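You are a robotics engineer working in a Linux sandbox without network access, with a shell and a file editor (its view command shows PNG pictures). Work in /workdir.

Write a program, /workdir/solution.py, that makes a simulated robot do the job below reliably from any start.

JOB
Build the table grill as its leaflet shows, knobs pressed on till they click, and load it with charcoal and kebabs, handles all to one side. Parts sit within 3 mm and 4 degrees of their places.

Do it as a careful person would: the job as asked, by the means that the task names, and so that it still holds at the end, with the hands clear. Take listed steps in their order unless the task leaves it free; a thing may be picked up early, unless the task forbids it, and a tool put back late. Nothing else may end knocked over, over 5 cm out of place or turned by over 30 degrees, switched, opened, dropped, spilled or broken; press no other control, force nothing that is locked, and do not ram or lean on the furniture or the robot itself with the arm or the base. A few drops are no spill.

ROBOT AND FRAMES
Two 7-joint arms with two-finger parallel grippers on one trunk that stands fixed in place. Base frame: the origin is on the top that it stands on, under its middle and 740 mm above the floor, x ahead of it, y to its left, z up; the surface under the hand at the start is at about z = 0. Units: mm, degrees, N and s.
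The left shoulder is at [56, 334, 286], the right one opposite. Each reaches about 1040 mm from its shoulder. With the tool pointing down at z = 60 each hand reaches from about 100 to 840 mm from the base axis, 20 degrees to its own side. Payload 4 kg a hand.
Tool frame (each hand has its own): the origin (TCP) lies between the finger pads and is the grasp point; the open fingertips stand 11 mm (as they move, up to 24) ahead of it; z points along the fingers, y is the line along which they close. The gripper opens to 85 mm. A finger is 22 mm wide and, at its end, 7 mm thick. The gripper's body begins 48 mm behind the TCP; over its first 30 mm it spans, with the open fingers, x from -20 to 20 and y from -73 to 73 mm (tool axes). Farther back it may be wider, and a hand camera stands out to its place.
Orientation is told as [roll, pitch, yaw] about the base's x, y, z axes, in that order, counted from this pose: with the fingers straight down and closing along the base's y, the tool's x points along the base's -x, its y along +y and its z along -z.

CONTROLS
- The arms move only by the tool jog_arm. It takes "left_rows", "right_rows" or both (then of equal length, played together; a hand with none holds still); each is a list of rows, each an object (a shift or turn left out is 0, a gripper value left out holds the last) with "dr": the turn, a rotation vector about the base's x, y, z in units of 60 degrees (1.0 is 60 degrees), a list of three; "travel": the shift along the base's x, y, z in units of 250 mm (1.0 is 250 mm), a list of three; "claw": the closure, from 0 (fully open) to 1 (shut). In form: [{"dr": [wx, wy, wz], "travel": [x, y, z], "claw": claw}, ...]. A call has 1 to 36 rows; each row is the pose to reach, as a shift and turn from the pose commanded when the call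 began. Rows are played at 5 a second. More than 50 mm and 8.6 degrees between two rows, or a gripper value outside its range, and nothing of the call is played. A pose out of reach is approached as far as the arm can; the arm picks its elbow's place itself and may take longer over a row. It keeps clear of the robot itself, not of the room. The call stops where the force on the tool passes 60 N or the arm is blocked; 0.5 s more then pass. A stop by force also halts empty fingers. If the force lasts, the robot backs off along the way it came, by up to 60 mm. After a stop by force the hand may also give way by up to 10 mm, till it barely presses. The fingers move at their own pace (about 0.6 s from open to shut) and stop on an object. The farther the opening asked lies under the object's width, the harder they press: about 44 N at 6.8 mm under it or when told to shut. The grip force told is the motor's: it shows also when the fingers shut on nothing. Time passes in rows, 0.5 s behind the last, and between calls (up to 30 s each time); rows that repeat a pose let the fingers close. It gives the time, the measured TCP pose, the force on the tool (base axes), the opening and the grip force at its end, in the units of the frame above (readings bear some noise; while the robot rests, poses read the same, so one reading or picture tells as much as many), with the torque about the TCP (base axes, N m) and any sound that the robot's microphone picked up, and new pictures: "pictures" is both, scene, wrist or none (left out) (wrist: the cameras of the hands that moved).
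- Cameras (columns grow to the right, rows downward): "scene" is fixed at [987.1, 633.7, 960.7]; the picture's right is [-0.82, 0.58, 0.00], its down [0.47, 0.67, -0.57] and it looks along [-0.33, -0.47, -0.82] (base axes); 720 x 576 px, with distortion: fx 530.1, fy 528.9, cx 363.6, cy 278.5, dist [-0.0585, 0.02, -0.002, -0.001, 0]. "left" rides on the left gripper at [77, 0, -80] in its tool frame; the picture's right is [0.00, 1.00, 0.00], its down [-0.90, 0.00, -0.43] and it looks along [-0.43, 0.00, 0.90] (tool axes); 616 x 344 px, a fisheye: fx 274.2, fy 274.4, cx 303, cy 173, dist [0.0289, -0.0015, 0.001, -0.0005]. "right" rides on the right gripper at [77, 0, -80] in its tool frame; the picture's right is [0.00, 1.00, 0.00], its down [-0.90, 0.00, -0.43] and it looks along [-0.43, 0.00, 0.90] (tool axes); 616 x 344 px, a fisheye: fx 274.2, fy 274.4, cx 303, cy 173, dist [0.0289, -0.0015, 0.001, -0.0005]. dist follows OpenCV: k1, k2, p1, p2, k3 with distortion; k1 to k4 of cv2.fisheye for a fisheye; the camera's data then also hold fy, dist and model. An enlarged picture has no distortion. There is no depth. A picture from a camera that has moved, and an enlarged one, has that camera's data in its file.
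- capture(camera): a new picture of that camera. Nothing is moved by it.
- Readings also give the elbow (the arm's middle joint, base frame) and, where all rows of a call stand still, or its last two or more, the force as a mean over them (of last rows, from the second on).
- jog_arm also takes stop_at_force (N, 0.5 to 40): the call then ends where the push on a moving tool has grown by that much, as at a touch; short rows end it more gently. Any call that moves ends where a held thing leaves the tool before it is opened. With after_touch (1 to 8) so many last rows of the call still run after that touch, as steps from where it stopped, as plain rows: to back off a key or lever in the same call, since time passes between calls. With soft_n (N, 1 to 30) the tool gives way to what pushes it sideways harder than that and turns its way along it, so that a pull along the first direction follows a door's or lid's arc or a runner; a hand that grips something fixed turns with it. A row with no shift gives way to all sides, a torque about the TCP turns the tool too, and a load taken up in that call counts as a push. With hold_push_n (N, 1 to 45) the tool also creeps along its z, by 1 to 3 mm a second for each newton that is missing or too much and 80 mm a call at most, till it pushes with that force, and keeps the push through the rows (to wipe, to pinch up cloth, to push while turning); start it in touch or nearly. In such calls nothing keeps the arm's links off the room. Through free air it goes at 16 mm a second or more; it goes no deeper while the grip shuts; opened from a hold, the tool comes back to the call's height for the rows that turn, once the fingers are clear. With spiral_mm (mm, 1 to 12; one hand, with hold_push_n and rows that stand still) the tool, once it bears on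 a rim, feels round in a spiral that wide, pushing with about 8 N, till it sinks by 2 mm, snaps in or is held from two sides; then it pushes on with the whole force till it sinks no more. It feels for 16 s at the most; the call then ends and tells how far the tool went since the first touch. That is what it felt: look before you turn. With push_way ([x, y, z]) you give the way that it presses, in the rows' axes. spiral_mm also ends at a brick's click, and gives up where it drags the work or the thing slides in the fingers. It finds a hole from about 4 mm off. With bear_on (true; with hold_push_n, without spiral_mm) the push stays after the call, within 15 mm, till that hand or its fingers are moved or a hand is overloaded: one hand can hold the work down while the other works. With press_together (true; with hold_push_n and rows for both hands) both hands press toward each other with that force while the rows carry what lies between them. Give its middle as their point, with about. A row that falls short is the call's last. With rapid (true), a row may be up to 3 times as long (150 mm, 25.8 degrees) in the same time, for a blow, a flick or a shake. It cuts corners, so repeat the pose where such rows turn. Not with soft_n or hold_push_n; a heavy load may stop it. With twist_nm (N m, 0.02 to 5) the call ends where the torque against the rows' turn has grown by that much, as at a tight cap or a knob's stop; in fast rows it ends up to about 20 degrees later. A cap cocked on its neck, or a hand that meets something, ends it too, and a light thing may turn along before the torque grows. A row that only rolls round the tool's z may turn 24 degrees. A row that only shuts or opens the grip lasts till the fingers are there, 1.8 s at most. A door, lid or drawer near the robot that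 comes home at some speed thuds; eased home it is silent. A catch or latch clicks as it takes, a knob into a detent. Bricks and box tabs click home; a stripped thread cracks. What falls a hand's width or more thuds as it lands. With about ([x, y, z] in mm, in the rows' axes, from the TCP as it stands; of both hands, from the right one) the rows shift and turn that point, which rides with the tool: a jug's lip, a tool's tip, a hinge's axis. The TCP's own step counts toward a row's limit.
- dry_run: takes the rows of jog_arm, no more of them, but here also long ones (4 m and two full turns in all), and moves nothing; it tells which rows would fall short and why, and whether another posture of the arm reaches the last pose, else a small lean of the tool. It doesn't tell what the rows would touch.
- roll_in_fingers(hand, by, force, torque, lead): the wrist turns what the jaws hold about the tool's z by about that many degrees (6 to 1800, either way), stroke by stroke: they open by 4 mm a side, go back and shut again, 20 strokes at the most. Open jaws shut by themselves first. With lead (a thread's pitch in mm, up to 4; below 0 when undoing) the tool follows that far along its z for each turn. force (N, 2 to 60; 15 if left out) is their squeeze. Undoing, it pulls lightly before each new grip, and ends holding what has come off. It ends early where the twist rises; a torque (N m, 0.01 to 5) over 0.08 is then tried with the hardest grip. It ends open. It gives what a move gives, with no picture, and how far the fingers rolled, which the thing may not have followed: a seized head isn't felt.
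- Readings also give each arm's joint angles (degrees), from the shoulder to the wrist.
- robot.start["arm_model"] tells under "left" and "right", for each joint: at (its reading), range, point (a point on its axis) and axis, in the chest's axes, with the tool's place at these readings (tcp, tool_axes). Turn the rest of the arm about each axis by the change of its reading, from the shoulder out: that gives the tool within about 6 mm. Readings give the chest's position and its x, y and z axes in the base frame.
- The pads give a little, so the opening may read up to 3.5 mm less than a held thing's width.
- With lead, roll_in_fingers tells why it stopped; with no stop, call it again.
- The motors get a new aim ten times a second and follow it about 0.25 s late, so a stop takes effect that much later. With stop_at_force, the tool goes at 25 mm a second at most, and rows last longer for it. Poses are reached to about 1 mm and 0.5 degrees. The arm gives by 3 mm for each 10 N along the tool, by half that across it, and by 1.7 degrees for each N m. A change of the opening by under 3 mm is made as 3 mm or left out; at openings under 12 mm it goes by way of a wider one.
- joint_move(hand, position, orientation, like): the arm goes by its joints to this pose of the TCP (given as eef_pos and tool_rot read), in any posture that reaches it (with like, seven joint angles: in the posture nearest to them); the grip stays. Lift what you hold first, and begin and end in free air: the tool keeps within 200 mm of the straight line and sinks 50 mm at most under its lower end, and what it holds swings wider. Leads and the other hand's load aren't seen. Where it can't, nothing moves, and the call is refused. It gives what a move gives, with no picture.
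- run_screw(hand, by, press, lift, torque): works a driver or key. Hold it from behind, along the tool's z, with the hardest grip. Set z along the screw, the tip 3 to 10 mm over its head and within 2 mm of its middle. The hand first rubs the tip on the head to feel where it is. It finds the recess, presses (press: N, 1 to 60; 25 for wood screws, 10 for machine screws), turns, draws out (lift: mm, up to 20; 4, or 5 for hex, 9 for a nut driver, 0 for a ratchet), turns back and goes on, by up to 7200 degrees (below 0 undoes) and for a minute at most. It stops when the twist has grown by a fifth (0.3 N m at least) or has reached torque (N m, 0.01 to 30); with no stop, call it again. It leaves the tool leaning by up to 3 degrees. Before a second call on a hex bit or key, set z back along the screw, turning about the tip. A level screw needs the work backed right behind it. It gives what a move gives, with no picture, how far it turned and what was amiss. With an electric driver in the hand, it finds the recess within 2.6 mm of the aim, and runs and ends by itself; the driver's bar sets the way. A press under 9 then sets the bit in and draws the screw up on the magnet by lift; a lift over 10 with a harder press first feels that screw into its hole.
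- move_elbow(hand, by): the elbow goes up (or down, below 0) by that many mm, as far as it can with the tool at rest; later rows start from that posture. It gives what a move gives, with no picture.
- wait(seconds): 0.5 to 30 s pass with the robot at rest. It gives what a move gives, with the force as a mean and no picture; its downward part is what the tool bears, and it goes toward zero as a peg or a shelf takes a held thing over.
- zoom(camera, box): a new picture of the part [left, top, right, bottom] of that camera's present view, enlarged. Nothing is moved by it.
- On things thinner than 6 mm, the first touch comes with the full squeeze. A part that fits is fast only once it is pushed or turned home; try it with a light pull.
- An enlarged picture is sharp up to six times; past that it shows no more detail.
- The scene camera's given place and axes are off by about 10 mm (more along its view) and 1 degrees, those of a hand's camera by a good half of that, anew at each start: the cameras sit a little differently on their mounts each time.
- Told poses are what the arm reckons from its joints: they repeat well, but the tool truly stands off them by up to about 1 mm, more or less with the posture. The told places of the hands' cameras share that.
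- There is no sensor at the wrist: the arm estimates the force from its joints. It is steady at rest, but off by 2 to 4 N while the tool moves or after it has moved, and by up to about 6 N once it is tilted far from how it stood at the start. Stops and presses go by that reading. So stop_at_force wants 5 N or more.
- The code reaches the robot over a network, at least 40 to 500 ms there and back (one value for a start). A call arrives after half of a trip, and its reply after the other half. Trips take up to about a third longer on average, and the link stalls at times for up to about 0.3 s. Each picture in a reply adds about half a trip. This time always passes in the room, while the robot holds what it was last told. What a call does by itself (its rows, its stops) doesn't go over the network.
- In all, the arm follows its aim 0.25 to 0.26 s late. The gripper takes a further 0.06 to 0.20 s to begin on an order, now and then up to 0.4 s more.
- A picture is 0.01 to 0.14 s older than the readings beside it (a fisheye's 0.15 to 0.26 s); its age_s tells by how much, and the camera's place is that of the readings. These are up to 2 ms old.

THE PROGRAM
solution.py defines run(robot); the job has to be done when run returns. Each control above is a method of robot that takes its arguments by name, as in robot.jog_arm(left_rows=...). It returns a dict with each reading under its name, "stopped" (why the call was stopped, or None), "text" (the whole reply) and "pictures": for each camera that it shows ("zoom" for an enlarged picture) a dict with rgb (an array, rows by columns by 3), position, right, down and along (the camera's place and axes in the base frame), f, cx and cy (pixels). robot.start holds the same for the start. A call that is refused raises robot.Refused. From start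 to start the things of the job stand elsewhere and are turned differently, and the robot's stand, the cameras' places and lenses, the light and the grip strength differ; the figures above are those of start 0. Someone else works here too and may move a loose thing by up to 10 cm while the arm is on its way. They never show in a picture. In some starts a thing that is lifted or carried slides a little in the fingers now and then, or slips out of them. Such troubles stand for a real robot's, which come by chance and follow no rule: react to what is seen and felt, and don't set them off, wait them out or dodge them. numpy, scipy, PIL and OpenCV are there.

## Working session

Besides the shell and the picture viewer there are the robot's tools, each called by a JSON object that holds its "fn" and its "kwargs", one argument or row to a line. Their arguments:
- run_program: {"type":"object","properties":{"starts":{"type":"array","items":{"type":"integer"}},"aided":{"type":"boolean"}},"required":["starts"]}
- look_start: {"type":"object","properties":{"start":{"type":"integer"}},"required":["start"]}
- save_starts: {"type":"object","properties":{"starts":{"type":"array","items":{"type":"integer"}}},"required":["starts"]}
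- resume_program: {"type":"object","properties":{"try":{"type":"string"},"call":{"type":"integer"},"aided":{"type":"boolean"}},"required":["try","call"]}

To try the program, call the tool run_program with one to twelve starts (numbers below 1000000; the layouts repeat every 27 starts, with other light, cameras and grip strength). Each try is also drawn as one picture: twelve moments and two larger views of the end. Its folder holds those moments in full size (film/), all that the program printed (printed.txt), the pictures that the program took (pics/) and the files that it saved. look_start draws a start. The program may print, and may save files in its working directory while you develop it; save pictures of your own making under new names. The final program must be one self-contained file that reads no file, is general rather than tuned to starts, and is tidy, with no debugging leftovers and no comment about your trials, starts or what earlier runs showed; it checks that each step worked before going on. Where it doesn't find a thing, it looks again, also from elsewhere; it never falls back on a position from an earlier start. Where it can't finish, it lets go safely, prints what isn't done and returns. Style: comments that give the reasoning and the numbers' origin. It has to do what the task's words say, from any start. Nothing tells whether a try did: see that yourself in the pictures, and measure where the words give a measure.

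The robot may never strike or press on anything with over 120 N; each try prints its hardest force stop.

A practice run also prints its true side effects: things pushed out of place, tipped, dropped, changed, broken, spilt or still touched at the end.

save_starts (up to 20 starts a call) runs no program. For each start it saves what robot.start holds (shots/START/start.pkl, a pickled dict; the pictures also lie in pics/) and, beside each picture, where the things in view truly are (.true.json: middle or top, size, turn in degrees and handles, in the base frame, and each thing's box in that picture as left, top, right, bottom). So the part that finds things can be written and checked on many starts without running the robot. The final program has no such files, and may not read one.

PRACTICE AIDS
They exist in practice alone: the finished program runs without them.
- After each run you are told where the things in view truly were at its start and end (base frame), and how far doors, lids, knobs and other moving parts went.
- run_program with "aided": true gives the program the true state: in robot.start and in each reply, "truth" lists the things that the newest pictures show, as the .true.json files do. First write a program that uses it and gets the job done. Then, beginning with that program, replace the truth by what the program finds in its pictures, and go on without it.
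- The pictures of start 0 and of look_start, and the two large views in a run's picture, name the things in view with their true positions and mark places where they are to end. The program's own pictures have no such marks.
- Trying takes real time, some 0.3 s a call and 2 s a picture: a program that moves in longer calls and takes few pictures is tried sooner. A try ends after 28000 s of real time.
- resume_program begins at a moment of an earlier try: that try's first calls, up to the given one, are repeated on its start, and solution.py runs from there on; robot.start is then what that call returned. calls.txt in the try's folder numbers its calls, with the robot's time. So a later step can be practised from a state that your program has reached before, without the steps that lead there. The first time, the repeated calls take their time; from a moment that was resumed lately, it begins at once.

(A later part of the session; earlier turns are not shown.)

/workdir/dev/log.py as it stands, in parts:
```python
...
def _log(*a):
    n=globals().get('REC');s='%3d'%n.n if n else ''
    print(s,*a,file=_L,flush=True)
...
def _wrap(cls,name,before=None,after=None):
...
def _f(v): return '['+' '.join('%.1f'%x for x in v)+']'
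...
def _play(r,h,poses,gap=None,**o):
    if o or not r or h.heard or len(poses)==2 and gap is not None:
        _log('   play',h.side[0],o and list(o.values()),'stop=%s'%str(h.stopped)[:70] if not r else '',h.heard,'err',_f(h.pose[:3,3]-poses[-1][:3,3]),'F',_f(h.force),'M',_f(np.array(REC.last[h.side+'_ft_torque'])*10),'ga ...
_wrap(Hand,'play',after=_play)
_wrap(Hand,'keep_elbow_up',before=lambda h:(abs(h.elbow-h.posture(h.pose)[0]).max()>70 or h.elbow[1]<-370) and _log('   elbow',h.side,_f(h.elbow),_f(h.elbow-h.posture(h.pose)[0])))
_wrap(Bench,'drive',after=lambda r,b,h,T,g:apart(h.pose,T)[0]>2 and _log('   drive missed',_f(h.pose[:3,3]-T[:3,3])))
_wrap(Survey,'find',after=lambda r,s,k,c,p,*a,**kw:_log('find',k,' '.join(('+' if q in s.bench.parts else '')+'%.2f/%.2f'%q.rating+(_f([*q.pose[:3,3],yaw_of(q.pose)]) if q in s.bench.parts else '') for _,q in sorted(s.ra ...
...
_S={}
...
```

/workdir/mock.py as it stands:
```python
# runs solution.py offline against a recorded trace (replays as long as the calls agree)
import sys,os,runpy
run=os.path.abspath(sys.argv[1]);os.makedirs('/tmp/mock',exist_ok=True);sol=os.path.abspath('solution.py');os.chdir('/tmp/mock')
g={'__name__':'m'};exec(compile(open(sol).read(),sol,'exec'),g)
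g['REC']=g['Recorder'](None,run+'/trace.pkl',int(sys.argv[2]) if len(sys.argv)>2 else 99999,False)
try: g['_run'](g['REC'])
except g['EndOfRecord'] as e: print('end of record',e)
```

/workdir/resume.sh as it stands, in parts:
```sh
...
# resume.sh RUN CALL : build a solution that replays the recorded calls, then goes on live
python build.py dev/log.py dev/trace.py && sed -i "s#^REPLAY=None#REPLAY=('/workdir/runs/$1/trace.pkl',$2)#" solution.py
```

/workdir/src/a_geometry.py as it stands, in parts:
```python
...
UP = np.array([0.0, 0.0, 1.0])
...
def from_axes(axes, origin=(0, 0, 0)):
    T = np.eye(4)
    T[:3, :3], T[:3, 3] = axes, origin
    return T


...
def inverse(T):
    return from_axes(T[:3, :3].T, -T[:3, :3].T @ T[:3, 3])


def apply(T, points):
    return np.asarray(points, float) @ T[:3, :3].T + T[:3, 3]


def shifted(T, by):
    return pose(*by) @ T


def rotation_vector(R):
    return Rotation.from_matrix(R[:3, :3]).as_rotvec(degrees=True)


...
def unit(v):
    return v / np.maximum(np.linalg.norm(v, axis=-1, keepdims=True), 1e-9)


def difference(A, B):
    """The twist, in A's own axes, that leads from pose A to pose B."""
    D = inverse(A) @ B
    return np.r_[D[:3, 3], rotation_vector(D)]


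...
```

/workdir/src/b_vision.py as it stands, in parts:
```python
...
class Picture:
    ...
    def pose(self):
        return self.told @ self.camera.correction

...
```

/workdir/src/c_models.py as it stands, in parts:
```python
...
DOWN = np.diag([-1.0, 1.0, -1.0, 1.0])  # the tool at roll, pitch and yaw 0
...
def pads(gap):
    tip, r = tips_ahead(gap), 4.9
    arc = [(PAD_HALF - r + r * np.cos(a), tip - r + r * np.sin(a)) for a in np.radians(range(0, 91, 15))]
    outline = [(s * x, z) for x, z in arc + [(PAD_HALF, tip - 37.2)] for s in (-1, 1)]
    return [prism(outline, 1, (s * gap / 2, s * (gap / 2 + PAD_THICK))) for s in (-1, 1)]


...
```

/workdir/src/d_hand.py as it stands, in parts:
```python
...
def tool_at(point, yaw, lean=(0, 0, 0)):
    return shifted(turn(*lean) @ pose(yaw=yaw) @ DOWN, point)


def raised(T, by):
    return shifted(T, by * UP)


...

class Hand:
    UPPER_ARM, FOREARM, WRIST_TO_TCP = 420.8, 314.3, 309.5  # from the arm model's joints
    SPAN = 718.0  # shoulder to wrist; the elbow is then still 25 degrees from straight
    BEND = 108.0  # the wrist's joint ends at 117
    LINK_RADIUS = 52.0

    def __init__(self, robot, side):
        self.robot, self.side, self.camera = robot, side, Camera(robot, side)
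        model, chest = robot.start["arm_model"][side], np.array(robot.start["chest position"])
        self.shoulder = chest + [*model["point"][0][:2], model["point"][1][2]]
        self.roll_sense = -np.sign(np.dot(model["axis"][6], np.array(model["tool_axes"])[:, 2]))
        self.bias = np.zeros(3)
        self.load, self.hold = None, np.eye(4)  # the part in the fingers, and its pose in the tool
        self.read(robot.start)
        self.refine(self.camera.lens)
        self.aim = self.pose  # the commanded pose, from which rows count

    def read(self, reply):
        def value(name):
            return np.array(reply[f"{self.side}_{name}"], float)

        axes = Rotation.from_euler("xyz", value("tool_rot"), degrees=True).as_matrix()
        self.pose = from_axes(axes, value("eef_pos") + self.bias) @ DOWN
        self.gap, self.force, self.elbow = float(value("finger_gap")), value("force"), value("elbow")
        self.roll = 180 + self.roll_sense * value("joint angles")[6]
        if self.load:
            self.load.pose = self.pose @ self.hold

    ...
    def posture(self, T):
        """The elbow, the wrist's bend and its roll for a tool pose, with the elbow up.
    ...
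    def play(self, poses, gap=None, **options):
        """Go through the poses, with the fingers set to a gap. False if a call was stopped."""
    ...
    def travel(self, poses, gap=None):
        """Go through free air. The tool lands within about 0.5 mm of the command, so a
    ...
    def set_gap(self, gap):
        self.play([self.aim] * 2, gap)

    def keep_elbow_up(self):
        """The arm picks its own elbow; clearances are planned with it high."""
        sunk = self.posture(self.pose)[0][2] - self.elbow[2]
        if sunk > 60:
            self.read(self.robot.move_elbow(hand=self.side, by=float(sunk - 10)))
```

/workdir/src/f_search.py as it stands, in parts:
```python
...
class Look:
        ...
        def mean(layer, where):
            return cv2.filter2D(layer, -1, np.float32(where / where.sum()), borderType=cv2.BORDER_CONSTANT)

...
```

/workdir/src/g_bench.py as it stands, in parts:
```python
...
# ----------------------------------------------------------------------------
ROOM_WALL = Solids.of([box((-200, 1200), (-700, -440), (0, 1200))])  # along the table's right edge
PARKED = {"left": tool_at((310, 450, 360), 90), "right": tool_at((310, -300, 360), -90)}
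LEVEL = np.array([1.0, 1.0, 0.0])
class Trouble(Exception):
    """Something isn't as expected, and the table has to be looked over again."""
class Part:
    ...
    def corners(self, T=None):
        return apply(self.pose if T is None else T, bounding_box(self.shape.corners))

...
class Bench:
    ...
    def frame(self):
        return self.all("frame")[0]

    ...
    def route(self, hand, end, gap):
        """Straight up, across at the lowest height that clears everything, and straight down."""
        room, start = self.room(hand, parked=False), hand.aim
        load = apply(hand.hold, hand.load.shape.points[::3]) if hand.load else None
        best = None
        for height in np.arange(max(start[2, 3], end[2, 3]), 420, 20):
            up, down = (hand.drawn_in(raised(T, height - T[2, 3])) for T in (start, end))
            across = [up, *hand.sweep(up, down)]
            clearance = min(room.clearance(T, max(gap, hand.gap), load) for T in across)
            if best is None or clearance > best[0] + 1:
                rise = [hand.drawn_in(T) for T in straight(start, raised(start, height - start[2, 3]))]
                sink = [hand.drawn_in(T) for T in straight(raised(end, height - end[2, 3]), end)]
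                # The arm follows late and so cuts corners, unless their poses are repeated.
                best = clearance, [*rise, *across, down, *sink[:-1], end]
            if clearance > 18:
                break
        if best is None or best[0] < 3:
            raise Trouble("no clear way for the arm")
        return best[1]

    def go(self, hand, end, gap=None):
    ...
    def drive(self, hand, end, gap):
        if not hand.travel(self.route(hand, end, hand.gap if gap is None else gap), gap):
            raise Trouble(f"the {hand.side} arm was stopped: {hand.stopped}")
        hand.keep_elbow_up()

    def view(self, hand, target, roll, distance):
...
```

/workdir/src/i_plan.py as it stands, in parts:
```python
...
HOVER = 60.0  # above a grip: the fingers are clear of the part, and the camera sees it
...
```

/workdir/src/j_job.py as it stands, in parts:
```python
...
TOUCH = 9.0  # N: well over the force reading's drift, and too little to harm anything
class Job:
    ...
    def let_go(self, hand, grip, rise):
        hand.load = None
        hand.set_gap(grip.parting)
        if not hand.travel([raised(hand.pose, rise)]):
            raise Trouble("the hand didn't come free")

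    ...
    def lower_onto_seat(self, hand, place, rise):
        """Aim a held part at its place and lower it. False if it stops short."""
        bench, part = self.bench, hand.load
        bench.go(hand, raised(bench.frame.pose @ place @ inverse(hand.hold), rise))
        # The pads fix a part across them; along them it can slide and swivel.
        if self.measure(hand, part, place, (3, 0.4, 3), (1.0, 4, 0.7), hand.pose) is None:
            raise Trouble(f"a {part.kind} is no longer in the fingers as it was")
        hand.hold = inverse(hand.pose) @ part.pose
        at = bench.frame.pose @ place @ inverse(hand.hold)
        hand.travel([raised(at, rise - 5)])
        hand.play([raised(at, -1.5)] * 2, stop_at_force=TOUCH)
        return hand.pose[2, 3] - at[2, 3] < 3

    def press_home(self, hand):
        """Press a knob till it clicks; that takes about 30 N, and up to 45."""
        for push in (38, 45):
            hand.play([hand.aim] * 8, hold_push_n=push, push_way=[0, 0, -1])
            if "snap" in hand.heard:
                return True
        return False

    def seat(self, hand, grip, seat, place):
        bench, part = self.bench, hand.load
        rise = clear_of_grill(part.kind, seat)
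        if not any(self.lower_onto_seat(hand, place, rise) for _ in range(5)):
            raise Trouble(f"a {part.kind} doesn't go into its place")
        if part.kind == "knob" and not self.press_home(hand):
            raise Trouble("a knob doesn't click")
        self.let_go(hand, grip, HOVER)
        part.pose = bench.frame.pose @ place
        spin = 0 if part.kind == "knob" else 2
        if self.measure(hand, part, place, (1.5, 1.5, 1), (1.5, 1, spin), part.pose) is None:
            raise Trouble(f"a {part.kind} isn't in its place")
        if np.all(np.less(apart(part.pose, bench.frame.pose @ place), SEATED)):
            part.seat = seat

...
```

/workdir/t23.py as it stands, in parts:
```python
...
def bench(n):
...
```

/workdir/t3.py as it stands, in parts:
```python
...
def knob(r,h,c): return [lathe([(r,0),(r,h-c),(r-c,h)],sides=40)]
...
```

```bash
cd /workdir && python - <<'E'
s=open('src/d_hand.py').read()
s=s.replace('''class Hand:
''','''class Joints:
    """The arm's seven joints. Between rows it takes the least joint motion that does the
    step, so where its elbow will go can be told in advance."""

    def __init__(self, model, chest):
        self.zero, self.points = np.radians(model["at"]), chest + model["point"]
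        self.axes = unit(np.array(model["axis"]))
        self.tool = from_axes(model["tool_axes"], chest + model["tcp"])

    def forward(self, angles):
        """The tool's pose, the Jacobian (in metres and radians) and the elbow."""
        T, points, axes = np.eye(4), [], []
        for point, axis, angle in zip(self.points, self.axes, angles - self.zero):
            points.append(apply(T, point))
            axes.append(T[:3, :3] @ axis)
            R = cv2.Rodrigues(axis * angle)[0]
            T = T @ from_axes(R, point - R @ point)
        T = T @ self.tool
        return T, np.c_[np.cross(axes, T[:3, 3] - points) / 1000, axes].T, points[3]

    def step(self, angles, goal):
        for _ in range(3):
            T, jacobian, _ = self.forward(angles)
            miss = np.r_[(goal - T)[:3, 3] / 1000, np.radians(rotation_vector(goal @ inverse(T)))]
            angles = angles + jacobian.T @ np.linalg.solve(jacobian @ jacobian.T + 1e-5 * np.eye(6), miss)
        return angles

    def elbows(self, angles, poses):
        return [self.forward(angles := self.step(angles, T))[2] for T in poses]

    def swung(self, angles, by):
        """The angles with the elbow swung by that many mm to the left, and the tool at rest."""
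        T, _, start = self.forward(angles)
        for _ in range(60):
            _, jacobian, elbow = self.forward(angles)
            if np.linalg.norm(elbow - start) >= abs(by):
                break
            idle = 0.05 * np.linalg.svd(jacobian)[2][-1]
            leftward = np.cross(UP, T[:3, 3] - self.points[1])
            angles = self.step(angles + idle * np.sign(by * (self.forward(angles + idle)[2] - elbow) @ leftward), T)
        return angles


class Hand:
''')
s=s.replace('''        self.bias = np.zeros(3)
''','''        self.joints, self.bias = Joints(model, chest), np.zeros(3)
''').replace('''        self.roll = 180 + self.roll_sense * value("joint angles")[6]
''','''        self.angles = np.radians(value("joint angles"))
        self.roll = 180 + self.roll_sense * value("joint angles")[6]
''')
a=s.index('    def keep_elbow_up')
s=s[:a]+'''    def elbow_fault(self, angles, poses):
        """How badly the elbow would stray on a path: far from its highest place, for which
        clearances are planned, or out past the right shoulder, where the room's wall is."""
        return max(max(np.linalg.norm(elbow - self.posture(T)[0]) - 130, 5 * (-335 - elbow[1]), 0)
                   for elbow, T in zip(self.joints.elbows(angles, poses), poses))

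    def swing_elbow(self, poses):
        """Swing the elbow, with the tool at rest in free air, to where it suits a path best."""
        options = [self.joints.swung(self.angles, by) for by in (0, 40, -40, 80, -80, 120, -120, 170, -170)]
        best = min(options, key=lambda angles: self.elbow_fault(angles, poses[1:]))
        if best is not options[0]:
            orientation = Rotation.from_matrix((self.pose @ DOWN)[:3, :3]).as_euler("xyz", degrees=True)
            try:
                self.read(self.robot.joint_move(hand=self.side, position=(self.pose[:3, 3] - self.bias).tolist(),
                                                orientation=orientation.tolist(), like=np.degrees(best).tolist()))
                self.aim = self.pose
            except self.robot.Refused:
                self.read(self.robot.move_elbow(hand=self.side, by=100.0))
'''
open('src/d_hand.py','w').write(s)
s=open('src/g_bench.py').read()
s=s.replace("(-700, -440)","(-700, -425)").replace("tool_at((310, 450, 360), 90)","tool_at((390, 440, 350), 90)").replace("tool_at((310, -300, 360), -90)","tool_at((390, -270, 350), -90)")
s=s.replace("[*rise, *across, down, *sink[:-1], end]","rise, [*across, down, *sink[:-1], end]").replace("        return best[1]\n","        return best[1:]\n")
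s=s.replace('''        if not hand.travel(self.route(hand, end, hand.gap if gap is None else gap), gap):
            raise Trouble(f"the {hand.side} arm was stopped: {hand.stopped}")
        hand.keep_elbow_up()
''','''        def travel(poses):
            if not hand.travel(poses, gap):
                raise Trouble(f"the {hand.side} arm was stopped: {hand.stopped}")

        rise, onward = self.route(hand, end, hand.gap if gap is None else gap)
        if hand.elbow_fault(hand.angles, rise + onward) > 25:
            travel(rise)
            hand.swing_elbow(onward)
            rise = []
        travel(rise + onward)
''')
open('src/g_bench.py','w').write(s)
s=open('src/j_job.py').read()
a=s.index('    def press_home');b=s.index('    def seat(')
s=s[:a]+'''    def press_home(self, hand, knob):
        """Press a knob till it clicks, with the shut fingertips; in the grip it would slide."""
        hand.set_gap(0)
        tips = apply(hand.pose, np.vstack(pads(0)))
        lowest = tips[tips[:, 2] < tips[:, 2].min() + 1].mean(0)
        at = shifted(hand.pose, apply(knob.pose, (0, 0, knob.shape.corners[:, 2].max())) - lowest)
        hand.travel([raised(at, 8)])
        hand.play([raised(at, -6)], stop_at_force=TOUCH)
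        for push in (35, 45):  # a push fit takes up to 45 N
            if "snap" not in hand.heard:
                hand.play([hand.aim] * 8, hold_push_n=push, push_way=[0, 0, -1])
        clicked = "snap" in hand.heard
        hand.travel([raised(hand.pose, HOVER)])
        return clicked

'''+s[b:]
s=s.replace('''        if part.kind == "knob" and not self.press_home(hand):
            raise Trouble("a knob doesn't click")
        self.let_go(hand, grip, HOVER)
        part.pose = bench.frame.pose @ place
''','''        self.let_go(hand, grip, 30 if part.kind == "knob" else HOVER)
        part.pose = bench.frame.pose @ place
        if part.kind == "knob" and not self.press_home(hand, part):
            raise Trouble("a knob doesn't click")
''').replace("hand.pose[2, 3] - at[2, 3] < 3","hand.pose[2, 3] - at[2, 3] < 3.5")
open('src/j_job.py','w').write(s)
s=open('dev/log.py').read()
a=s.index("_wrap(Hand,'keep_elbow_up'");b=s.index("_wrap(Bench,'drive'")
s=s[:a]+'''_wrap(Hand,'swing_elbow',lambda h,p:_S.update(e=h.elbow.copy(),f=h.elbow_fault(h.angles,p),T=h.pose),lambda r,h,p:_log('   swing',h.side,_f(_S['e']),'->',_f(h.elbow),'fault %.0f -> %.0f'%(_S['f'],h.elbow_fault(h.angles,p)),'tool',_f(difference(_S['T'],h.pose))))
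def _rd(r,h,reply):
    import re
    m=re.findall(r'.*leant.*',reply.get('text',''))
    if m: _log('   LEANT',m,_f(h.elbow))
_wrap(Hand,'read',after=_rd)
'''+s[b:]
s=s.replace("    if o or not r or h.heard or len(poses)==2 and gap is not None:","    if o or not r or h.heard or gap==0:")
open('dev/log.py','w').write(s)
E
python build.py dev/log.py dev/trace.py; python mock.py runs/010_start0 1 | cut -c1-100
```

```text
end of record call 2: jog_arm {'left_rows': [{'travel': [0.0, 0.0, 0.0], 'dr': [-1.561486561394527e-
```

{"fn": "run_program", "kwargs": {
  "starts": [0],
  "aided": true
}}

```text
start 0: the program crashed; ended at 144 s after 69 calls; force stops 0; side effects: sigri grate is still touched; picture: runs/012_start0/film.png
truly, at the start (base frame, mm): black grill frame middle [524.0, 100.0, 60.0], turned 94.0 degrees; steel ash pan middle [761.0, -270.0, 10.0], turned 88.0 degrees; iron coal grate middle [460.0, 417.0, 13.0], turned 78.0 degrees; long grill wall middle [547.0, -181.0, 55.0], turned 106.0 degrees; short grill wall middle [628.0, -158.0, 55.0], turned 106.0 degrees; long grill wall middle [507.0, -192.0, 55.0], turned 106.0 degrees; short grill wall middle [588.0, -170.0, 55.0], turned 106.0 degrees; charcoal briquette middle [805.0, -66.0, 14.0], turned -49.0 degrees; charcoal briquette middle [724.0, -65.0, 14.0], turned -52.0 degrees; charcoal briquette middle [781.0, 94.0, 14.0], turned -36.0 degrees; charcoal briquette middle [662.0, 40.0, 14.0], turned -80.0 degrees; charcoal briquette middle [800.0, 182.0, 14.0], turned -27.0 degrees; seekh kebab middle [699.0, 337.0, 16.0], turned 86.0 degrees; seekh kebab middle [702.0, 393.0, 16.0], turned 86.0 degrees; seekh kebab middle [706.0, 449.0, 16.0], turned 86.0 degrees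; seekh kebab middle [710.0, 505.0, 16.0], turned 86.0 degrees
truly, at the end (base frame, mm): black grill frame middle [524.0, 100.0, 60.0], turned 94.0 degrees; steel ash pan middle [524.0, 100.0, 28.0], turned 94.0 degrees; iron coal grate middle [456.0, 471.0, 13.0], turned 78.0 degrees; long grill wall middle [547.0, -181.0, 55.0], turned 106.0 degrees; short grill wall middle [628.0, -158.0, 55.0], turned 106.0 degrees; long grill wall middle [507.0, -192.0, 55.0], turned 106.0 degrees; short grill wall middle [588.0, -170.0, 55.0], turned 106.0 degrees; charcoal briquette middle [805.0, -66.0, 14.0], turned -49.0 degrees; charcoal briquette middle [724.0, -65.0, 14.0], turned -52.0 degrees; charcoal briquette middle [781.0, 94.0, 14.0], turned -36.0 degrees; charcoal briquette middle [662.0, 40.0, 14.0], turned -80.0 degrees; charcoal briquette middle [800.0, 182.0, 14.0], turned -27.0 degrees; seekh kebab middle [699.0, 337.0, 16.0], turned 86.0 degrees; seekh kebab middle [702.0, 393.0, 16.0], turned 86.0 degrees; seekh kebab middle [706.0, 449.0, 16.0], turned 86.0 degrees; seekh kebab middle [710.0, 505.0, 16.0], turned 86.0 degrees
real 205 s, cpu 27 s, 69 calls
Traceback (most recent call last):
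  File "solution.py", line 1617, in run
    try: _run(REC)
         ~~~~^^^^^
  File "solution.py", line 1512, in run
    Job(robot).work()
    ~~~~~~~~~~~~~~~^^
  File "solution.py", line 1507, in work
    self.next_move(kind)
    ~~~~~~~~~~~~~~^^^^^^
  File "solution.py", line 1526, in g
    try: r=f(*a,**k)
           ~^^^^^^^^
  File "solution.py", line 1496, in next_move
    self.pick(move.hand, move.grip, part)
    ~~~~~~~~~^^^^^^^^^^^^^^^^^^^^^^^^^^^^
  File "solution.py", line 1526, in g
    try: r=f(*a,**k)
           ~^^^^^^^^
  File "solution.py", line 1408, in pick
    raise Trouble(f"the fingers met something over a {part.kind}")
<run_path>.Trouble: the fingers met something over a grate
```

```bash
cd /workdir && ls && wc -l src/*.py dev/*.py && cat src/j_job.py
```

```text
ba0.py
ba1.py
build.py
calib.pkl
dev
dev.py
devfit.py
dv.py
explib.py
mock.py
pics
press.py
resume.sh
runs
sheet.py
shots
solution.py
src
start0
t1.py
t10.py
t11.py
t12.py
t13.py
t14.py
t15.py
t16.py
t17.py
t18.py
t19.py
t2.py
t20.py
t21.py
t22.py
t23.py
t24.py
t3.py
t4.py
t5.py
t6.py
t7.py
t8.py
t9.py
tab.py
tr.py
tri.py
view
  183 src/a_geometry.py
  208 src/b_vision.py
  127 src/c_models.py
  223 src/d_hand.py
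   54 src/e_calibrate.py
  118 src/f_search.py
  147 src/g_bench.py
  137 src/h_survey.py
  143 src/i_plan.py
  172 src/j_job.py
   56 dev/log.py
   46 dev/trace.py
   87 dev/x1.py
   30 dev/x2.py
 1731 total


# ----------------------------------------------------------------------------
# The job.
# ----------------------------------------------------------------------------
SEATED = (2.6, 3.4)  # the job allows 3 mm and 4 degrees; the rest is for the measuring
TOUCH = 9.0  # N: well over the force reading's drift, and too little to harm anything


class Job:
    def __init__(self, robot):
        self.bench = Bench(robot)
        self.survey = Survey(self.bench)
        self.seats = dict(SEATS)

    def free_seats(self, kind):
        return [s for s in self.seats[kind] if not any(p.seat is s for p in self.bench.parts)]

    # --- measuring ---
    def measure(self, hand, part, place, shift, angle, pivot):
        """Fit a part and the frame together, in the hand's picture and the scene camera's.

        The part may be off by shift and angle about the pose pivot. Returns its pose,
        or None if it isn't there."""
        bench, frame = self.bench, self.bench.frame
        round_place = apply(frame.pose @ place, bounding_box(part.shape.corners) * [1, 1, 0])
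        round_place = np.vstack([round_place + d for d in box((-25, 25), (-25, 25), (0,))])
        pictures = [bench.picture(hand, np.r_[part.corners(), round_place]),
                    bench.picture(None, np.r_[part.corners(), frame.corners()])]
        # Seen from above, the walls hide most of the frame, and then stand in for it.
        marks = [frame] + [p for p in bench.parts if p.seat is not None and "wall" in p.kind
                           and part.kind in ("briquette", "kebab")]
        within = inverse(pivot) @ part.pose
        for spread in (1.0, 0.3):
            unknowns = Unknowns()
            frame_move = unknowns.add(np.array([2, 2, 0.6]) * spread, np.array([0.1, 0.1, 0.5]) * spread)
            part_move = unknowns.add(np.array(shift) * spread, np.array(angle) * spread)
            errors = [lambda x: np.eye(4), unknowns.add(1.5, 0)]
            sights = []
            for picture, error in zip(pictures, errors):
                sights.append(seen_by(picture, part.shape, lambda x: pivot @ part_move(x) @ within,
                                      bench.screens(part), error))
                sights += [seen_by(picture, mark.shape, lambda x, T=inverse(frame.pose) @ mark.pose:
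                                   frame.pose @ frame_move(x) @ T, bench.screens(mark), error) for mark in marks]
            fit = Fit(sights, unknowns.sigma, 3000)
            of_part = sights[::len(marks) + 1]
            if fit.support_of([s for s in sights if s not in of_part]) < 0.5:
                raise Trouble("the frame isn't where it was")
            if fit.support_of(of_part) < 0.5:
                return None
            bench.move_frame(frame.pose @ frame_move(fit.x))
            pivot = pivot @ part_move(fit.x)
            part.pose = pivot @ within
        return part.pose

    # --- picking ---
    def pick(self, hand, grip, part):
        bench = self.bench
        bench.go(hand, raised(part.pose @ grip.tool, HOVER), grip.opening)
        picture = bench.picture(hand, part.corners())
        spin = 0 if part.kind == "knob" else np.degrees(4 / LOOKS[part.kind].half[0])
        T, fit = fit_shape(part.shape, part.pose, [picture], bench.screens(part), (4, 4, 0.7), (0, 0, spin))
        if fit.support < 0.6:
            raise Trouble(f"a {part.kind} isn't where it was")
        part.pose = raised(T, part.pose[2, 3] - T[2, 3])
        at = part.pose @ grip.tool
        if not hand.play([raised(at, HOVER - 10), at, at], stop_at_force=TOUCH):
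            raise Trouble(f"the fingers met something over a {part.kind}")
        hand.set_gap(0)
        if not -5 < hand.gap - grip.width < 2.5:
            hand.set_gap(grip.opening)
            raise Trouble(f"the fingers missed a {part.kind}")
        if part.pose[2, 3] < 2:
            bench.vacated.append(part.pose[:2, 3])
        hand.load, hand.hold = part, inverse(grip.tool)

    # --- placing ---
    def let_go(self, hand, grip, rise):
        hand.load = None
        hand.set_gap(grip.parting)
        if not hand.travel([raised(hand.pose, rise)]):
            raise Trouble("the hand didn't come free")

    def set_aside(self, hand, grip, place):
        part, at = hand.load, place @ inverse(hand.hold)
        self.bench.go(hand, raised(at, HOVER))
        hand.play([raised(at, -1)], stop_at_force=TOUCH)
        self.let_go(hand, grip, HOVER)
        part.pose = place

    def lower_onto_seat(self, hand, place, rise):
        """Aim a held part at its place and lower it. False if it stops short."""
        bench, part = self.bench, hand.load
        bench.go(hand, raised(bench.frame.pose @ place @ inverse(hand.hold), rise))
        # The pads fix a part across them; along them it can slide and swivel.
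        if self.measure(hand, part, place, (3, 0.4, 3), (1.0, 4, 0.7), hand.pose) is None:
            raise Trouble(f"a {part.kind} is no longer in the fingers as it was")
        hand.hold = inverse(hand.pose) @ part.pose
        at = bench.frame.pose @ place @ inverse(hand.hold)
        hand.travel([raised(at, rise - 5)])
        hand.play([raised(at, -1.5)] * 2, stop_at_force=TOUCH)
        return hand.pose[2, 3] - at[2, 3] < 3.5

    def press_home(self, hand, knob):
        """Press a knob till it clicks, with the shut fingertips; in the grip it would slide."""
        hand.set_gap(0)
        tips = apply(hand.pose, np.vstack(pads(0)))
        lowest = tips[tips[:, 2] < tips[:, 2].min() + 1].mean(0)
        at = shifted(hand.pose, apply(knob.pose, (0, 0, knob.shape.corners[:, 2].max())) - lowest)
        hand.travel([raised(at, 8)])
        hand.play([raised(at, -6)], stop_at_force=TOUCH)
        for push in (35, 45):  # a push fit takes up to 45 N
            if "snap" not in hand.heard:
                hand.play([hand.aim] * 8, hold_push_n=push, push_way=[0, 0, -1])
        clicked = "snap" in hand.heard
        hand.travel([raised(hand.pose, HOVER)])
        return clicked

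    def seat(self, hand, grip, seat, place):
        bench, part = self.bench, hand.load
        rise = clear_of_grill(part.kind, seat)
        if not any(self.lower_onto_seat(hand, place, rise) for _ in range(5)):
            raise Trouble(f"a {part.kind} doesn't go into its place")
        self.let_go(hand, grip, 30 if part.kind == "knob" else HOVER)
        part.pose = bench.frame.pose @ place
        if part.kind == "knob" and not self.press_home(hand, part):
            raise Trouble("a knob doesn't click")
        spin = 0 if part.kind == "knob" else 2
        if self.measure(hand, part, place, (1.5, 1.5, 1), (1.5, 1, spin), part.pose) is None:
            raise Trouble(f"a {part.kind} isn't in its place")
        if np.all(np.less(apart(part.pose, bench.frame.pose @ place), SEATED)):
            part.seat = seat

    # --- the steps ---
    def choose_handle_side(self):
        """The handles may point to either side; take the one that the arms manage better."""
        planner, kebabs = Planner(self.bench, "kebab"), self.bench.all("kebab")
        self.seats["kebab"] = min(([seat @ pose(yaw=yaw) for seat in SEATS["kebab"]] for yaw in (0, 180)),
                                  key=lambda seats: sum(m.cost if m else 20 for m in planner.direct(kebabs, seats)))

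    def next_move(self, kind):
        loose = [p for p in self.bench.all(kind) if p.seat is None]
        if not loose:
            raise Trouble(f"a {kind} isn't to be seen")
        if kind == "kebab" and len(self.free_seats(kind)) == len(NOTCHES):
            self.choose_handle_side()
        planner, seats = Planner(self.bench, kind), self.free_seats(kind)
        # The hardest seat gets the first choice of parts.
        move = max(filter(None, planner.direct(loose, seats)), key=lambda m: m.cost, default=None)
        direct = move is not None
        move = move or planner.by_way_of_table(loose, seats[0])
        if move is None:
            raise Trouble(f"no hand can bring a {kind} to its place")
        part = move.pick.item
        part.pose = part.pose @ move.pick.turned
        self.pick(move.hand, move.grip, part)
        if direct:
            self.seat(move.hand, move.grip, move.place.item, move.place.item @ move.place.turned)
        else:
            self.set_aside(move.hand, move.grip, move.place.item @ move.place.turned)

    def work(self):
        self.survey.first_look()
        for kind in SEATS:
            for _ in range(12):
                if self.free_seats(kind):
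                    self.next_move(kind)
        self.bench.park(*self.bench.hands)


def run(robot):
    Job(robot).work()
```

```bash
cd /workdir && cat src/g_bench.py src/h_survey.py
```

```text
# ----------------------------------------------------------------------------
# What the robot knows of the table, and how it moves over it.
# ----------------------------------------------------------------------------
ROOM_WALL = Solids.of([box((-200, 1200), (-700, -425), (0, 1200))])  # along the table's right edge
PARKED = {"left": tool_at((390, 440, 350), 90), "right": tool_at((390, -270, 350), -90)}
LEVEL = np.array([1.0, 1.0, 0.0])


class Trouble(Exception):
    """Something isn't as expected, and the table has to be looked over again."""


class Part:
    def __init__(self, kind, T):
        self.kind, self.shape, self.pose = kind, SHAPES[kind], T
        self.seat = None  # its place on the frame, once it sits there

    def corners(self, T=None):
        return apply(self.pose if T is None else T, bounding_box(self.shape.corners))

    def overlaps(self, other):
        """Whether the middle of one lies in the other's box."""
        return any(Solids.of([a.corners()]).distance(b.corners().mean(0)[None])[0] < 8
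                   for a, b in ((self, other), (other, self)))


class Room:
    """The obstacles for one hand."""

    def __init__(self, hand, parts, other_arm):
        self.hand = hand
        self.solids = sum((p.shape.bulk.at(p.pose) for p in parts), ROOM_WALL + other_arm)
        self.corners = np.vstack([apply(p.pose, p.shape.bulk_corners) for p in parts] + [np.zeros((1, 3))])

    def clearance(self, T, gap, load=None):
        """How far the gripper, its arm and a load (points in the tool's frame) stay from things."""
        body = gripper(round(gap))
        points = apply(T, np.r_[body.points, CAMERA_HOUSING.points])
        if points[np.r_[body.points[:, 2], CAMERA_HOUSING.points[:, 2]] < -20, 2].min() < 10:
            return -1.0  # only the fingers may come down to the table
        if load is not None:
            points = np.r_[points, apply(T, load)]
        axes = np.vstack([np.linspace(a, b, 8) for a, b in self.hand.links(T)[1:]])
        return min(self.solids.distance(points, 25).min(),
                   body.distance(apply(inverse(T), self.corners), 25).min(),
                   self.solids.distance(axes, 80).min() - Hand.LINK_RADIUS)


class Bench:
    def __init__(self, robot):
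        self.hands = [Hand(robot, "left"), Hand(robot, "right")]
        self.scene = Camera(robot, "scene")
        self.scene.lens.robot = self.robot_solids()
        self.parts = []
        self.holders = {}  # the rack and the tray, which matter only as obstacles
        self.vacated = []  # spots of bare table

    def robot_solids(self):
        return self.hands[0].solids() + self.hands[1].solids()

    def all(self, kind):
        return [p for p in self.parts if p.kind == kind]

    @property
    def frame(self):
        return self.all("frame")[0]

    def move_frame(self, T):
        """What sits on the frame goes with it."""
        change = T @ inverse(self.frame.pose)
        for part in self.parts:
            if part.kind == "frame" or part.seat is not None:
                part.pose = change @ part.pose

    def screens(self, *but):
        return sum((p.shape.at(p.pose) for p in self.parts if p not in but), Solids())

    def other(self, hand):
        return self.hands[hand is self.hands[0]]

    def room(self, hand, *but, parked=True):
        other = self.other(hand)
        parts = [p for p in self.parts if p not in but and p is not hand.load]
        return Room(hand, parts + list(self.holders.values()), other.solids(PARKED[other.side] if parked else None))

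    def picture(self, hand=None, points=None):
        """A picture by a hand's camera or the scene's, enlarged on the points if there are any."""
        if hand:
            picture = hand.camera.take(hand.pose @ MOUNT, points)
            hand.refine(picture)
        else:
            picture = self.scene.take(self.scene.lens.told, points)
        picture.robot = self.robot_solids()
        return picture

    def route(self, hand, end, gap):
        """Straight up, across at the lowest height that clears everything, and straight down."""
        room, start = self.room(hand, parked=False), hand.aim
        load = apply(hand.hold, hand.load.shape.points[::3]) if hand.load else None
        best = None
        for height in np.arange(max(start[2, 3], end[2, 3]), 420, 20):
            up, down = (hand.drawn_in(raised(T, height - T[2, 3])) for T in (start, end))
            across = [up, *hand.sweep(up, down)]
            clearance = min(room.clearance(T, max(gap, hand.gap), load) for T in across)
            if best is None or clearance > best[0] + 1:
                rise = [hand.drawn_in(T) for T in straight(start, raised(start, height - start[2, 3]))]
                sink = [hand.drawn_in(T) for T in straight(raised(end, height - end[2, 3]), end)]
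                # The arm follows late and so cuts corners, unless their poses are repeated.
                best = clearance, rise, [*across, down, *sink[:-1], end]
            if clearance > 18:
                break
        if best is None or best[0] < 3:
            raise Trouble("no clear way for the arm")
        return best[1:]

    def go(self, hand, end, gap=None):
        """Take a hand to a pose through free air, after parking the other one."""
        self.park(self.other(hand))
        self.drive(hand, end, gap)

    def park(self, *hands):
        for hand in hands:
            if apart(hand.pose, PARKED[hand.side])[0] > 20:
                self.drive(hand, PARKED[hand.side], None)

    def drive(self, hand, end, gap):
        def travel(poses):
            if not hand.travel(poses, gap):
                raise Trouble(f"the {hand.side} arm was stopped: {hand.stopped}")

        rise, onward = self.route(hand, end, hand.gap if gap is None else gap)
        if hand.elbow_fault(hand.angles, rise + onward) > 25:
            travel(rise)
            hand.swing_elbow(onward)
            rise = []
        travel(rise + onward)

    def view(self, hand, target, roll, distance):
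        """Point a hand at a target from a distance, leaning it as far as its reach needs."""
        outward = unit((target - hand.shoulder) * LEVEL)
        for lean in range(0, 46, 5):
            T = tool_at(target, hand.bearing(target) + roll, np.cross(outward, UP) * lean) @ pose(z=-distance)
            if hand.span(T) < hand.SPAN - 20 and hand.posture(T)[1] < hand.BEND - 5:
                break
        self.go(hand, hand.drawn_in(T), None if hand.load else FULL_GAP)


# ----------------------------------------------------------------------------
# Looking the table over.
# ----------------------------------------------------------------------------
# The big and tall parts come first, as they hide the others.
COUNTS = {"long wall": 2, "short wall": 2, "grate": 1, "pan": 1, "kebab": 4, "briquette": 5, "knob": 4}
LIES_AT = {"long wall": 10.0, "short wall": 10.0, "kebab": 4.0}  # on the rack's board and the tray
# Each hand looks down on its half of the table from four spots, turning its camera as it goes.
VIEW_SPOTS = {"left": [(470, 400), (720, 400), (720, 150), (470, 150)],
              "right": [(470, -260), (720, -260), (720, -50), (470, -50)]}


def fit_shape(shape, T, pictures, screens, shift, angle):
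    """The pose near T in which a shape fits the pictures, and that fit."""
    unknowns = Unknowns()
    move = unknowns.add(shift, angle)
    fit = Fit([seen_by(p, shape, lambda x: T @ move(x), screens) for p in pictures], unknowns.sigma)
    return T @ move(fit.x), fit


def best_pictures(pictures, part, screens, count=4):
    """The pictures that show most of a part, and largest."""
    points = apply(part.pose, part.shape.points[::max(1, len(part.shape.points) // 40)])

    def worth(picture):
        distance = np.linalg.norm(picture.pose[:3, 3] - part.pose[:3, 3])
        return in_view(picture, points, screens).mean() ** 2 * picture.focal[0] / distance

    return sorted(pictures, key=worth)[-count:]


class Survey:
    def __init__(self, bench):
        self.bench, self.rounds = bench, 0

    def look_round(self):
        """Pictures of the whole table; each round takes them from other sides."""
        bench, pictures = self.bench, []
        for hand, sense in zip(bench.hands, (1, -1)):
            for k, spot in enumerate(VIEW_SPOTS[hand.side]):
                roll = 180 + sense * (-110, -40, 40, 110)[(k + self.rounds) % 4]
                aside = 30 * np.array([np.sin(2.4 * self.rounds), np.sin(1.3 * self.rounds)])
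                bench.view(hand, np.array([*spot + aside, 20.0]), roll, 260)
                pictures.append(bench.picture(hand))
        self.rounds += 1
        return pictures

    def scene_picture(self):
        self.bench.park(*self.bench.hands)
        return self.bench.picture(None, box(*REACHED_AREA.T, (0, 260)))

    def find(self, kind, count, pictures, least=0.45):
        """Add up to count parts of a kind to the bench, besides those that it knows."""
        bench, look, screens = self.bench, LOOKS[kind], self.bench.screens()
        view = TopView(pictures, screens, REACHED_AREA, look.height, look.tone)
        rated = []
        for x, y, yaw, score in view.best_places(look, 3 * count + 5):
            for way in (0, 180) if kind == "kebab" else (0,):
                part = Part(kind, pose(x, y, LIES_AT.get(kind, 0), yaw + way))
                if score > 0.25 and not any(map(part.overlaps, bench.parts)):
                    spin = 0 if kind == "knob" else np.degrees(3 / look.half[0])
                    part.pose, fit = fit_shape(part.shape, part.pose, best_pictures(pictures, part, screens),
                                               screens, (3, 3, 0), (0, 0, spin))
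                    part.rating = score, fit.support
                    rated.append((np.sqrt(score) * fit.support, part))
        self.rated = rated
        for rating, part in sorted(rated, key=lambda r: -r[0]):
            if count and rating > least and not any(map(part.overlaps, bench.parts)):
                bench.parts.append(part)
                count -= 1

    def find_leaflet(self, overviews, pictures):
        """The leaflet faces away from the robot, somewhere on the table's near half. The scene
        camera proposes its place; its printed lines can mislead one camera, but not all."""
        shape, screens, rated = SHAPES["leaflet"], self.bench.screens(), []
        for x, y in itertools.product((310, 390), range(-200, 401, 60)):
            T, _ = fit_shape(shape, pose(x, y), overviews, screens, (35, 30, 0), (0, 0, 8))
            if all(apart(T, r[2])[0] > 10 for r in rated):
                T, fit = fit_shape(shape, T, overviews + pictures, screens, (8, 8, 0), (0, 0, 1.5))
                rated.append((fit.support * fit.count, fit.support, T))
        _, support, T = max(rated, key=lambda r: r[0])
        self.rated = rated
        if support > 0.4:
            self.bench.parts.append(Part("leaflet", T))

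    def calibrate(self):
        """Calibrate all cameras on the frame. Returns the wide pictures taken on the way."""
        bench, frame, wide = self.bench, self.bench.frame, []
        for hand in bench.hands[::-1]:
            close = []
            for roll in (55, 140, 220, 305)[::1 if hand.roll < 180 else -1]:
                bench.view(hand, apply(frame.pose, (0, 0, 40)), roll, 240)
                close.append(bench.picture(hand, frame.corners()))
                wide.append(bench.picture(hand))
            of_pads = bench.picture(hand, apply(hand.pose, OPEN_PADS.corners))
            frame.pose, fit = calibrate_hand(hand.camera, of_pads, close, frame.pose)
            if min(s.hits.mean() for s in fit.sights) < 0.5:
                raise Trouble(f"the {hand.side} camera doesn't see the frame alike from all sides")
        bench.park(*bench.hands)
        fit = calibrate_scene(bench.scene, [bench.picture(), bench.picture(None, frame.corners())], frame.pose)
        if fit.support < 0.5:
            raise Trouble("the scene camera doesn't see the frame where the hands do")
        return wide

    def first_look(self):
        bench = self.bench
        bench.parts = []
        pictures = self.look_round()
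        self.find("frame", 1, pictures, least=0.3)  # the cameras aren't calibrated yet
        if not bench.parts:
            raise Trouble("the frame isn't to be seen")
        pictures += self.calibrate() + [self.scene_picture()]
        self.find_leaflet([bench.scene.lens, bench.picture()], pictures)
        if not bench.all("leaflet"):
            raise Trouble("the leaflet isn't to be seen")
        self.find_loose(pictures)

    def find_loose(self, pictures):
        """Forget where the loose parts were, and find them anew."""
        bench = self.bench
        bench.parts = [p for p in bench.parts if p.kind not in COUNTS or p.seat is not None]
        for kind, count in COUNTS.items():
            if count > len(bench.all(kind)):
                self.find(kind, count - len(bench.all(kind)), pictures)
        self.find_holders()

    def find_holders(self):
        """A full rack or tray lies centred under its four parts."""
        for holder, kinds in (("rack", ("long wall", "short wall")), ("tray", ("kebab",))):
            parts = [p for p in self.bench.parts if p.kind in kinds and p.seat is None]
            if len(parts) == 4:
                x, y, _ = np.mean([p.corners() for p in parts], (0, 1))
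                self.bench.holders[holder] = Part(holder, pose(x, y, 0, yaw_of(parts[0].pose)))

    def look_again(self):
        self.find_loose(self.look_round() + [self.scene_picture()])
```

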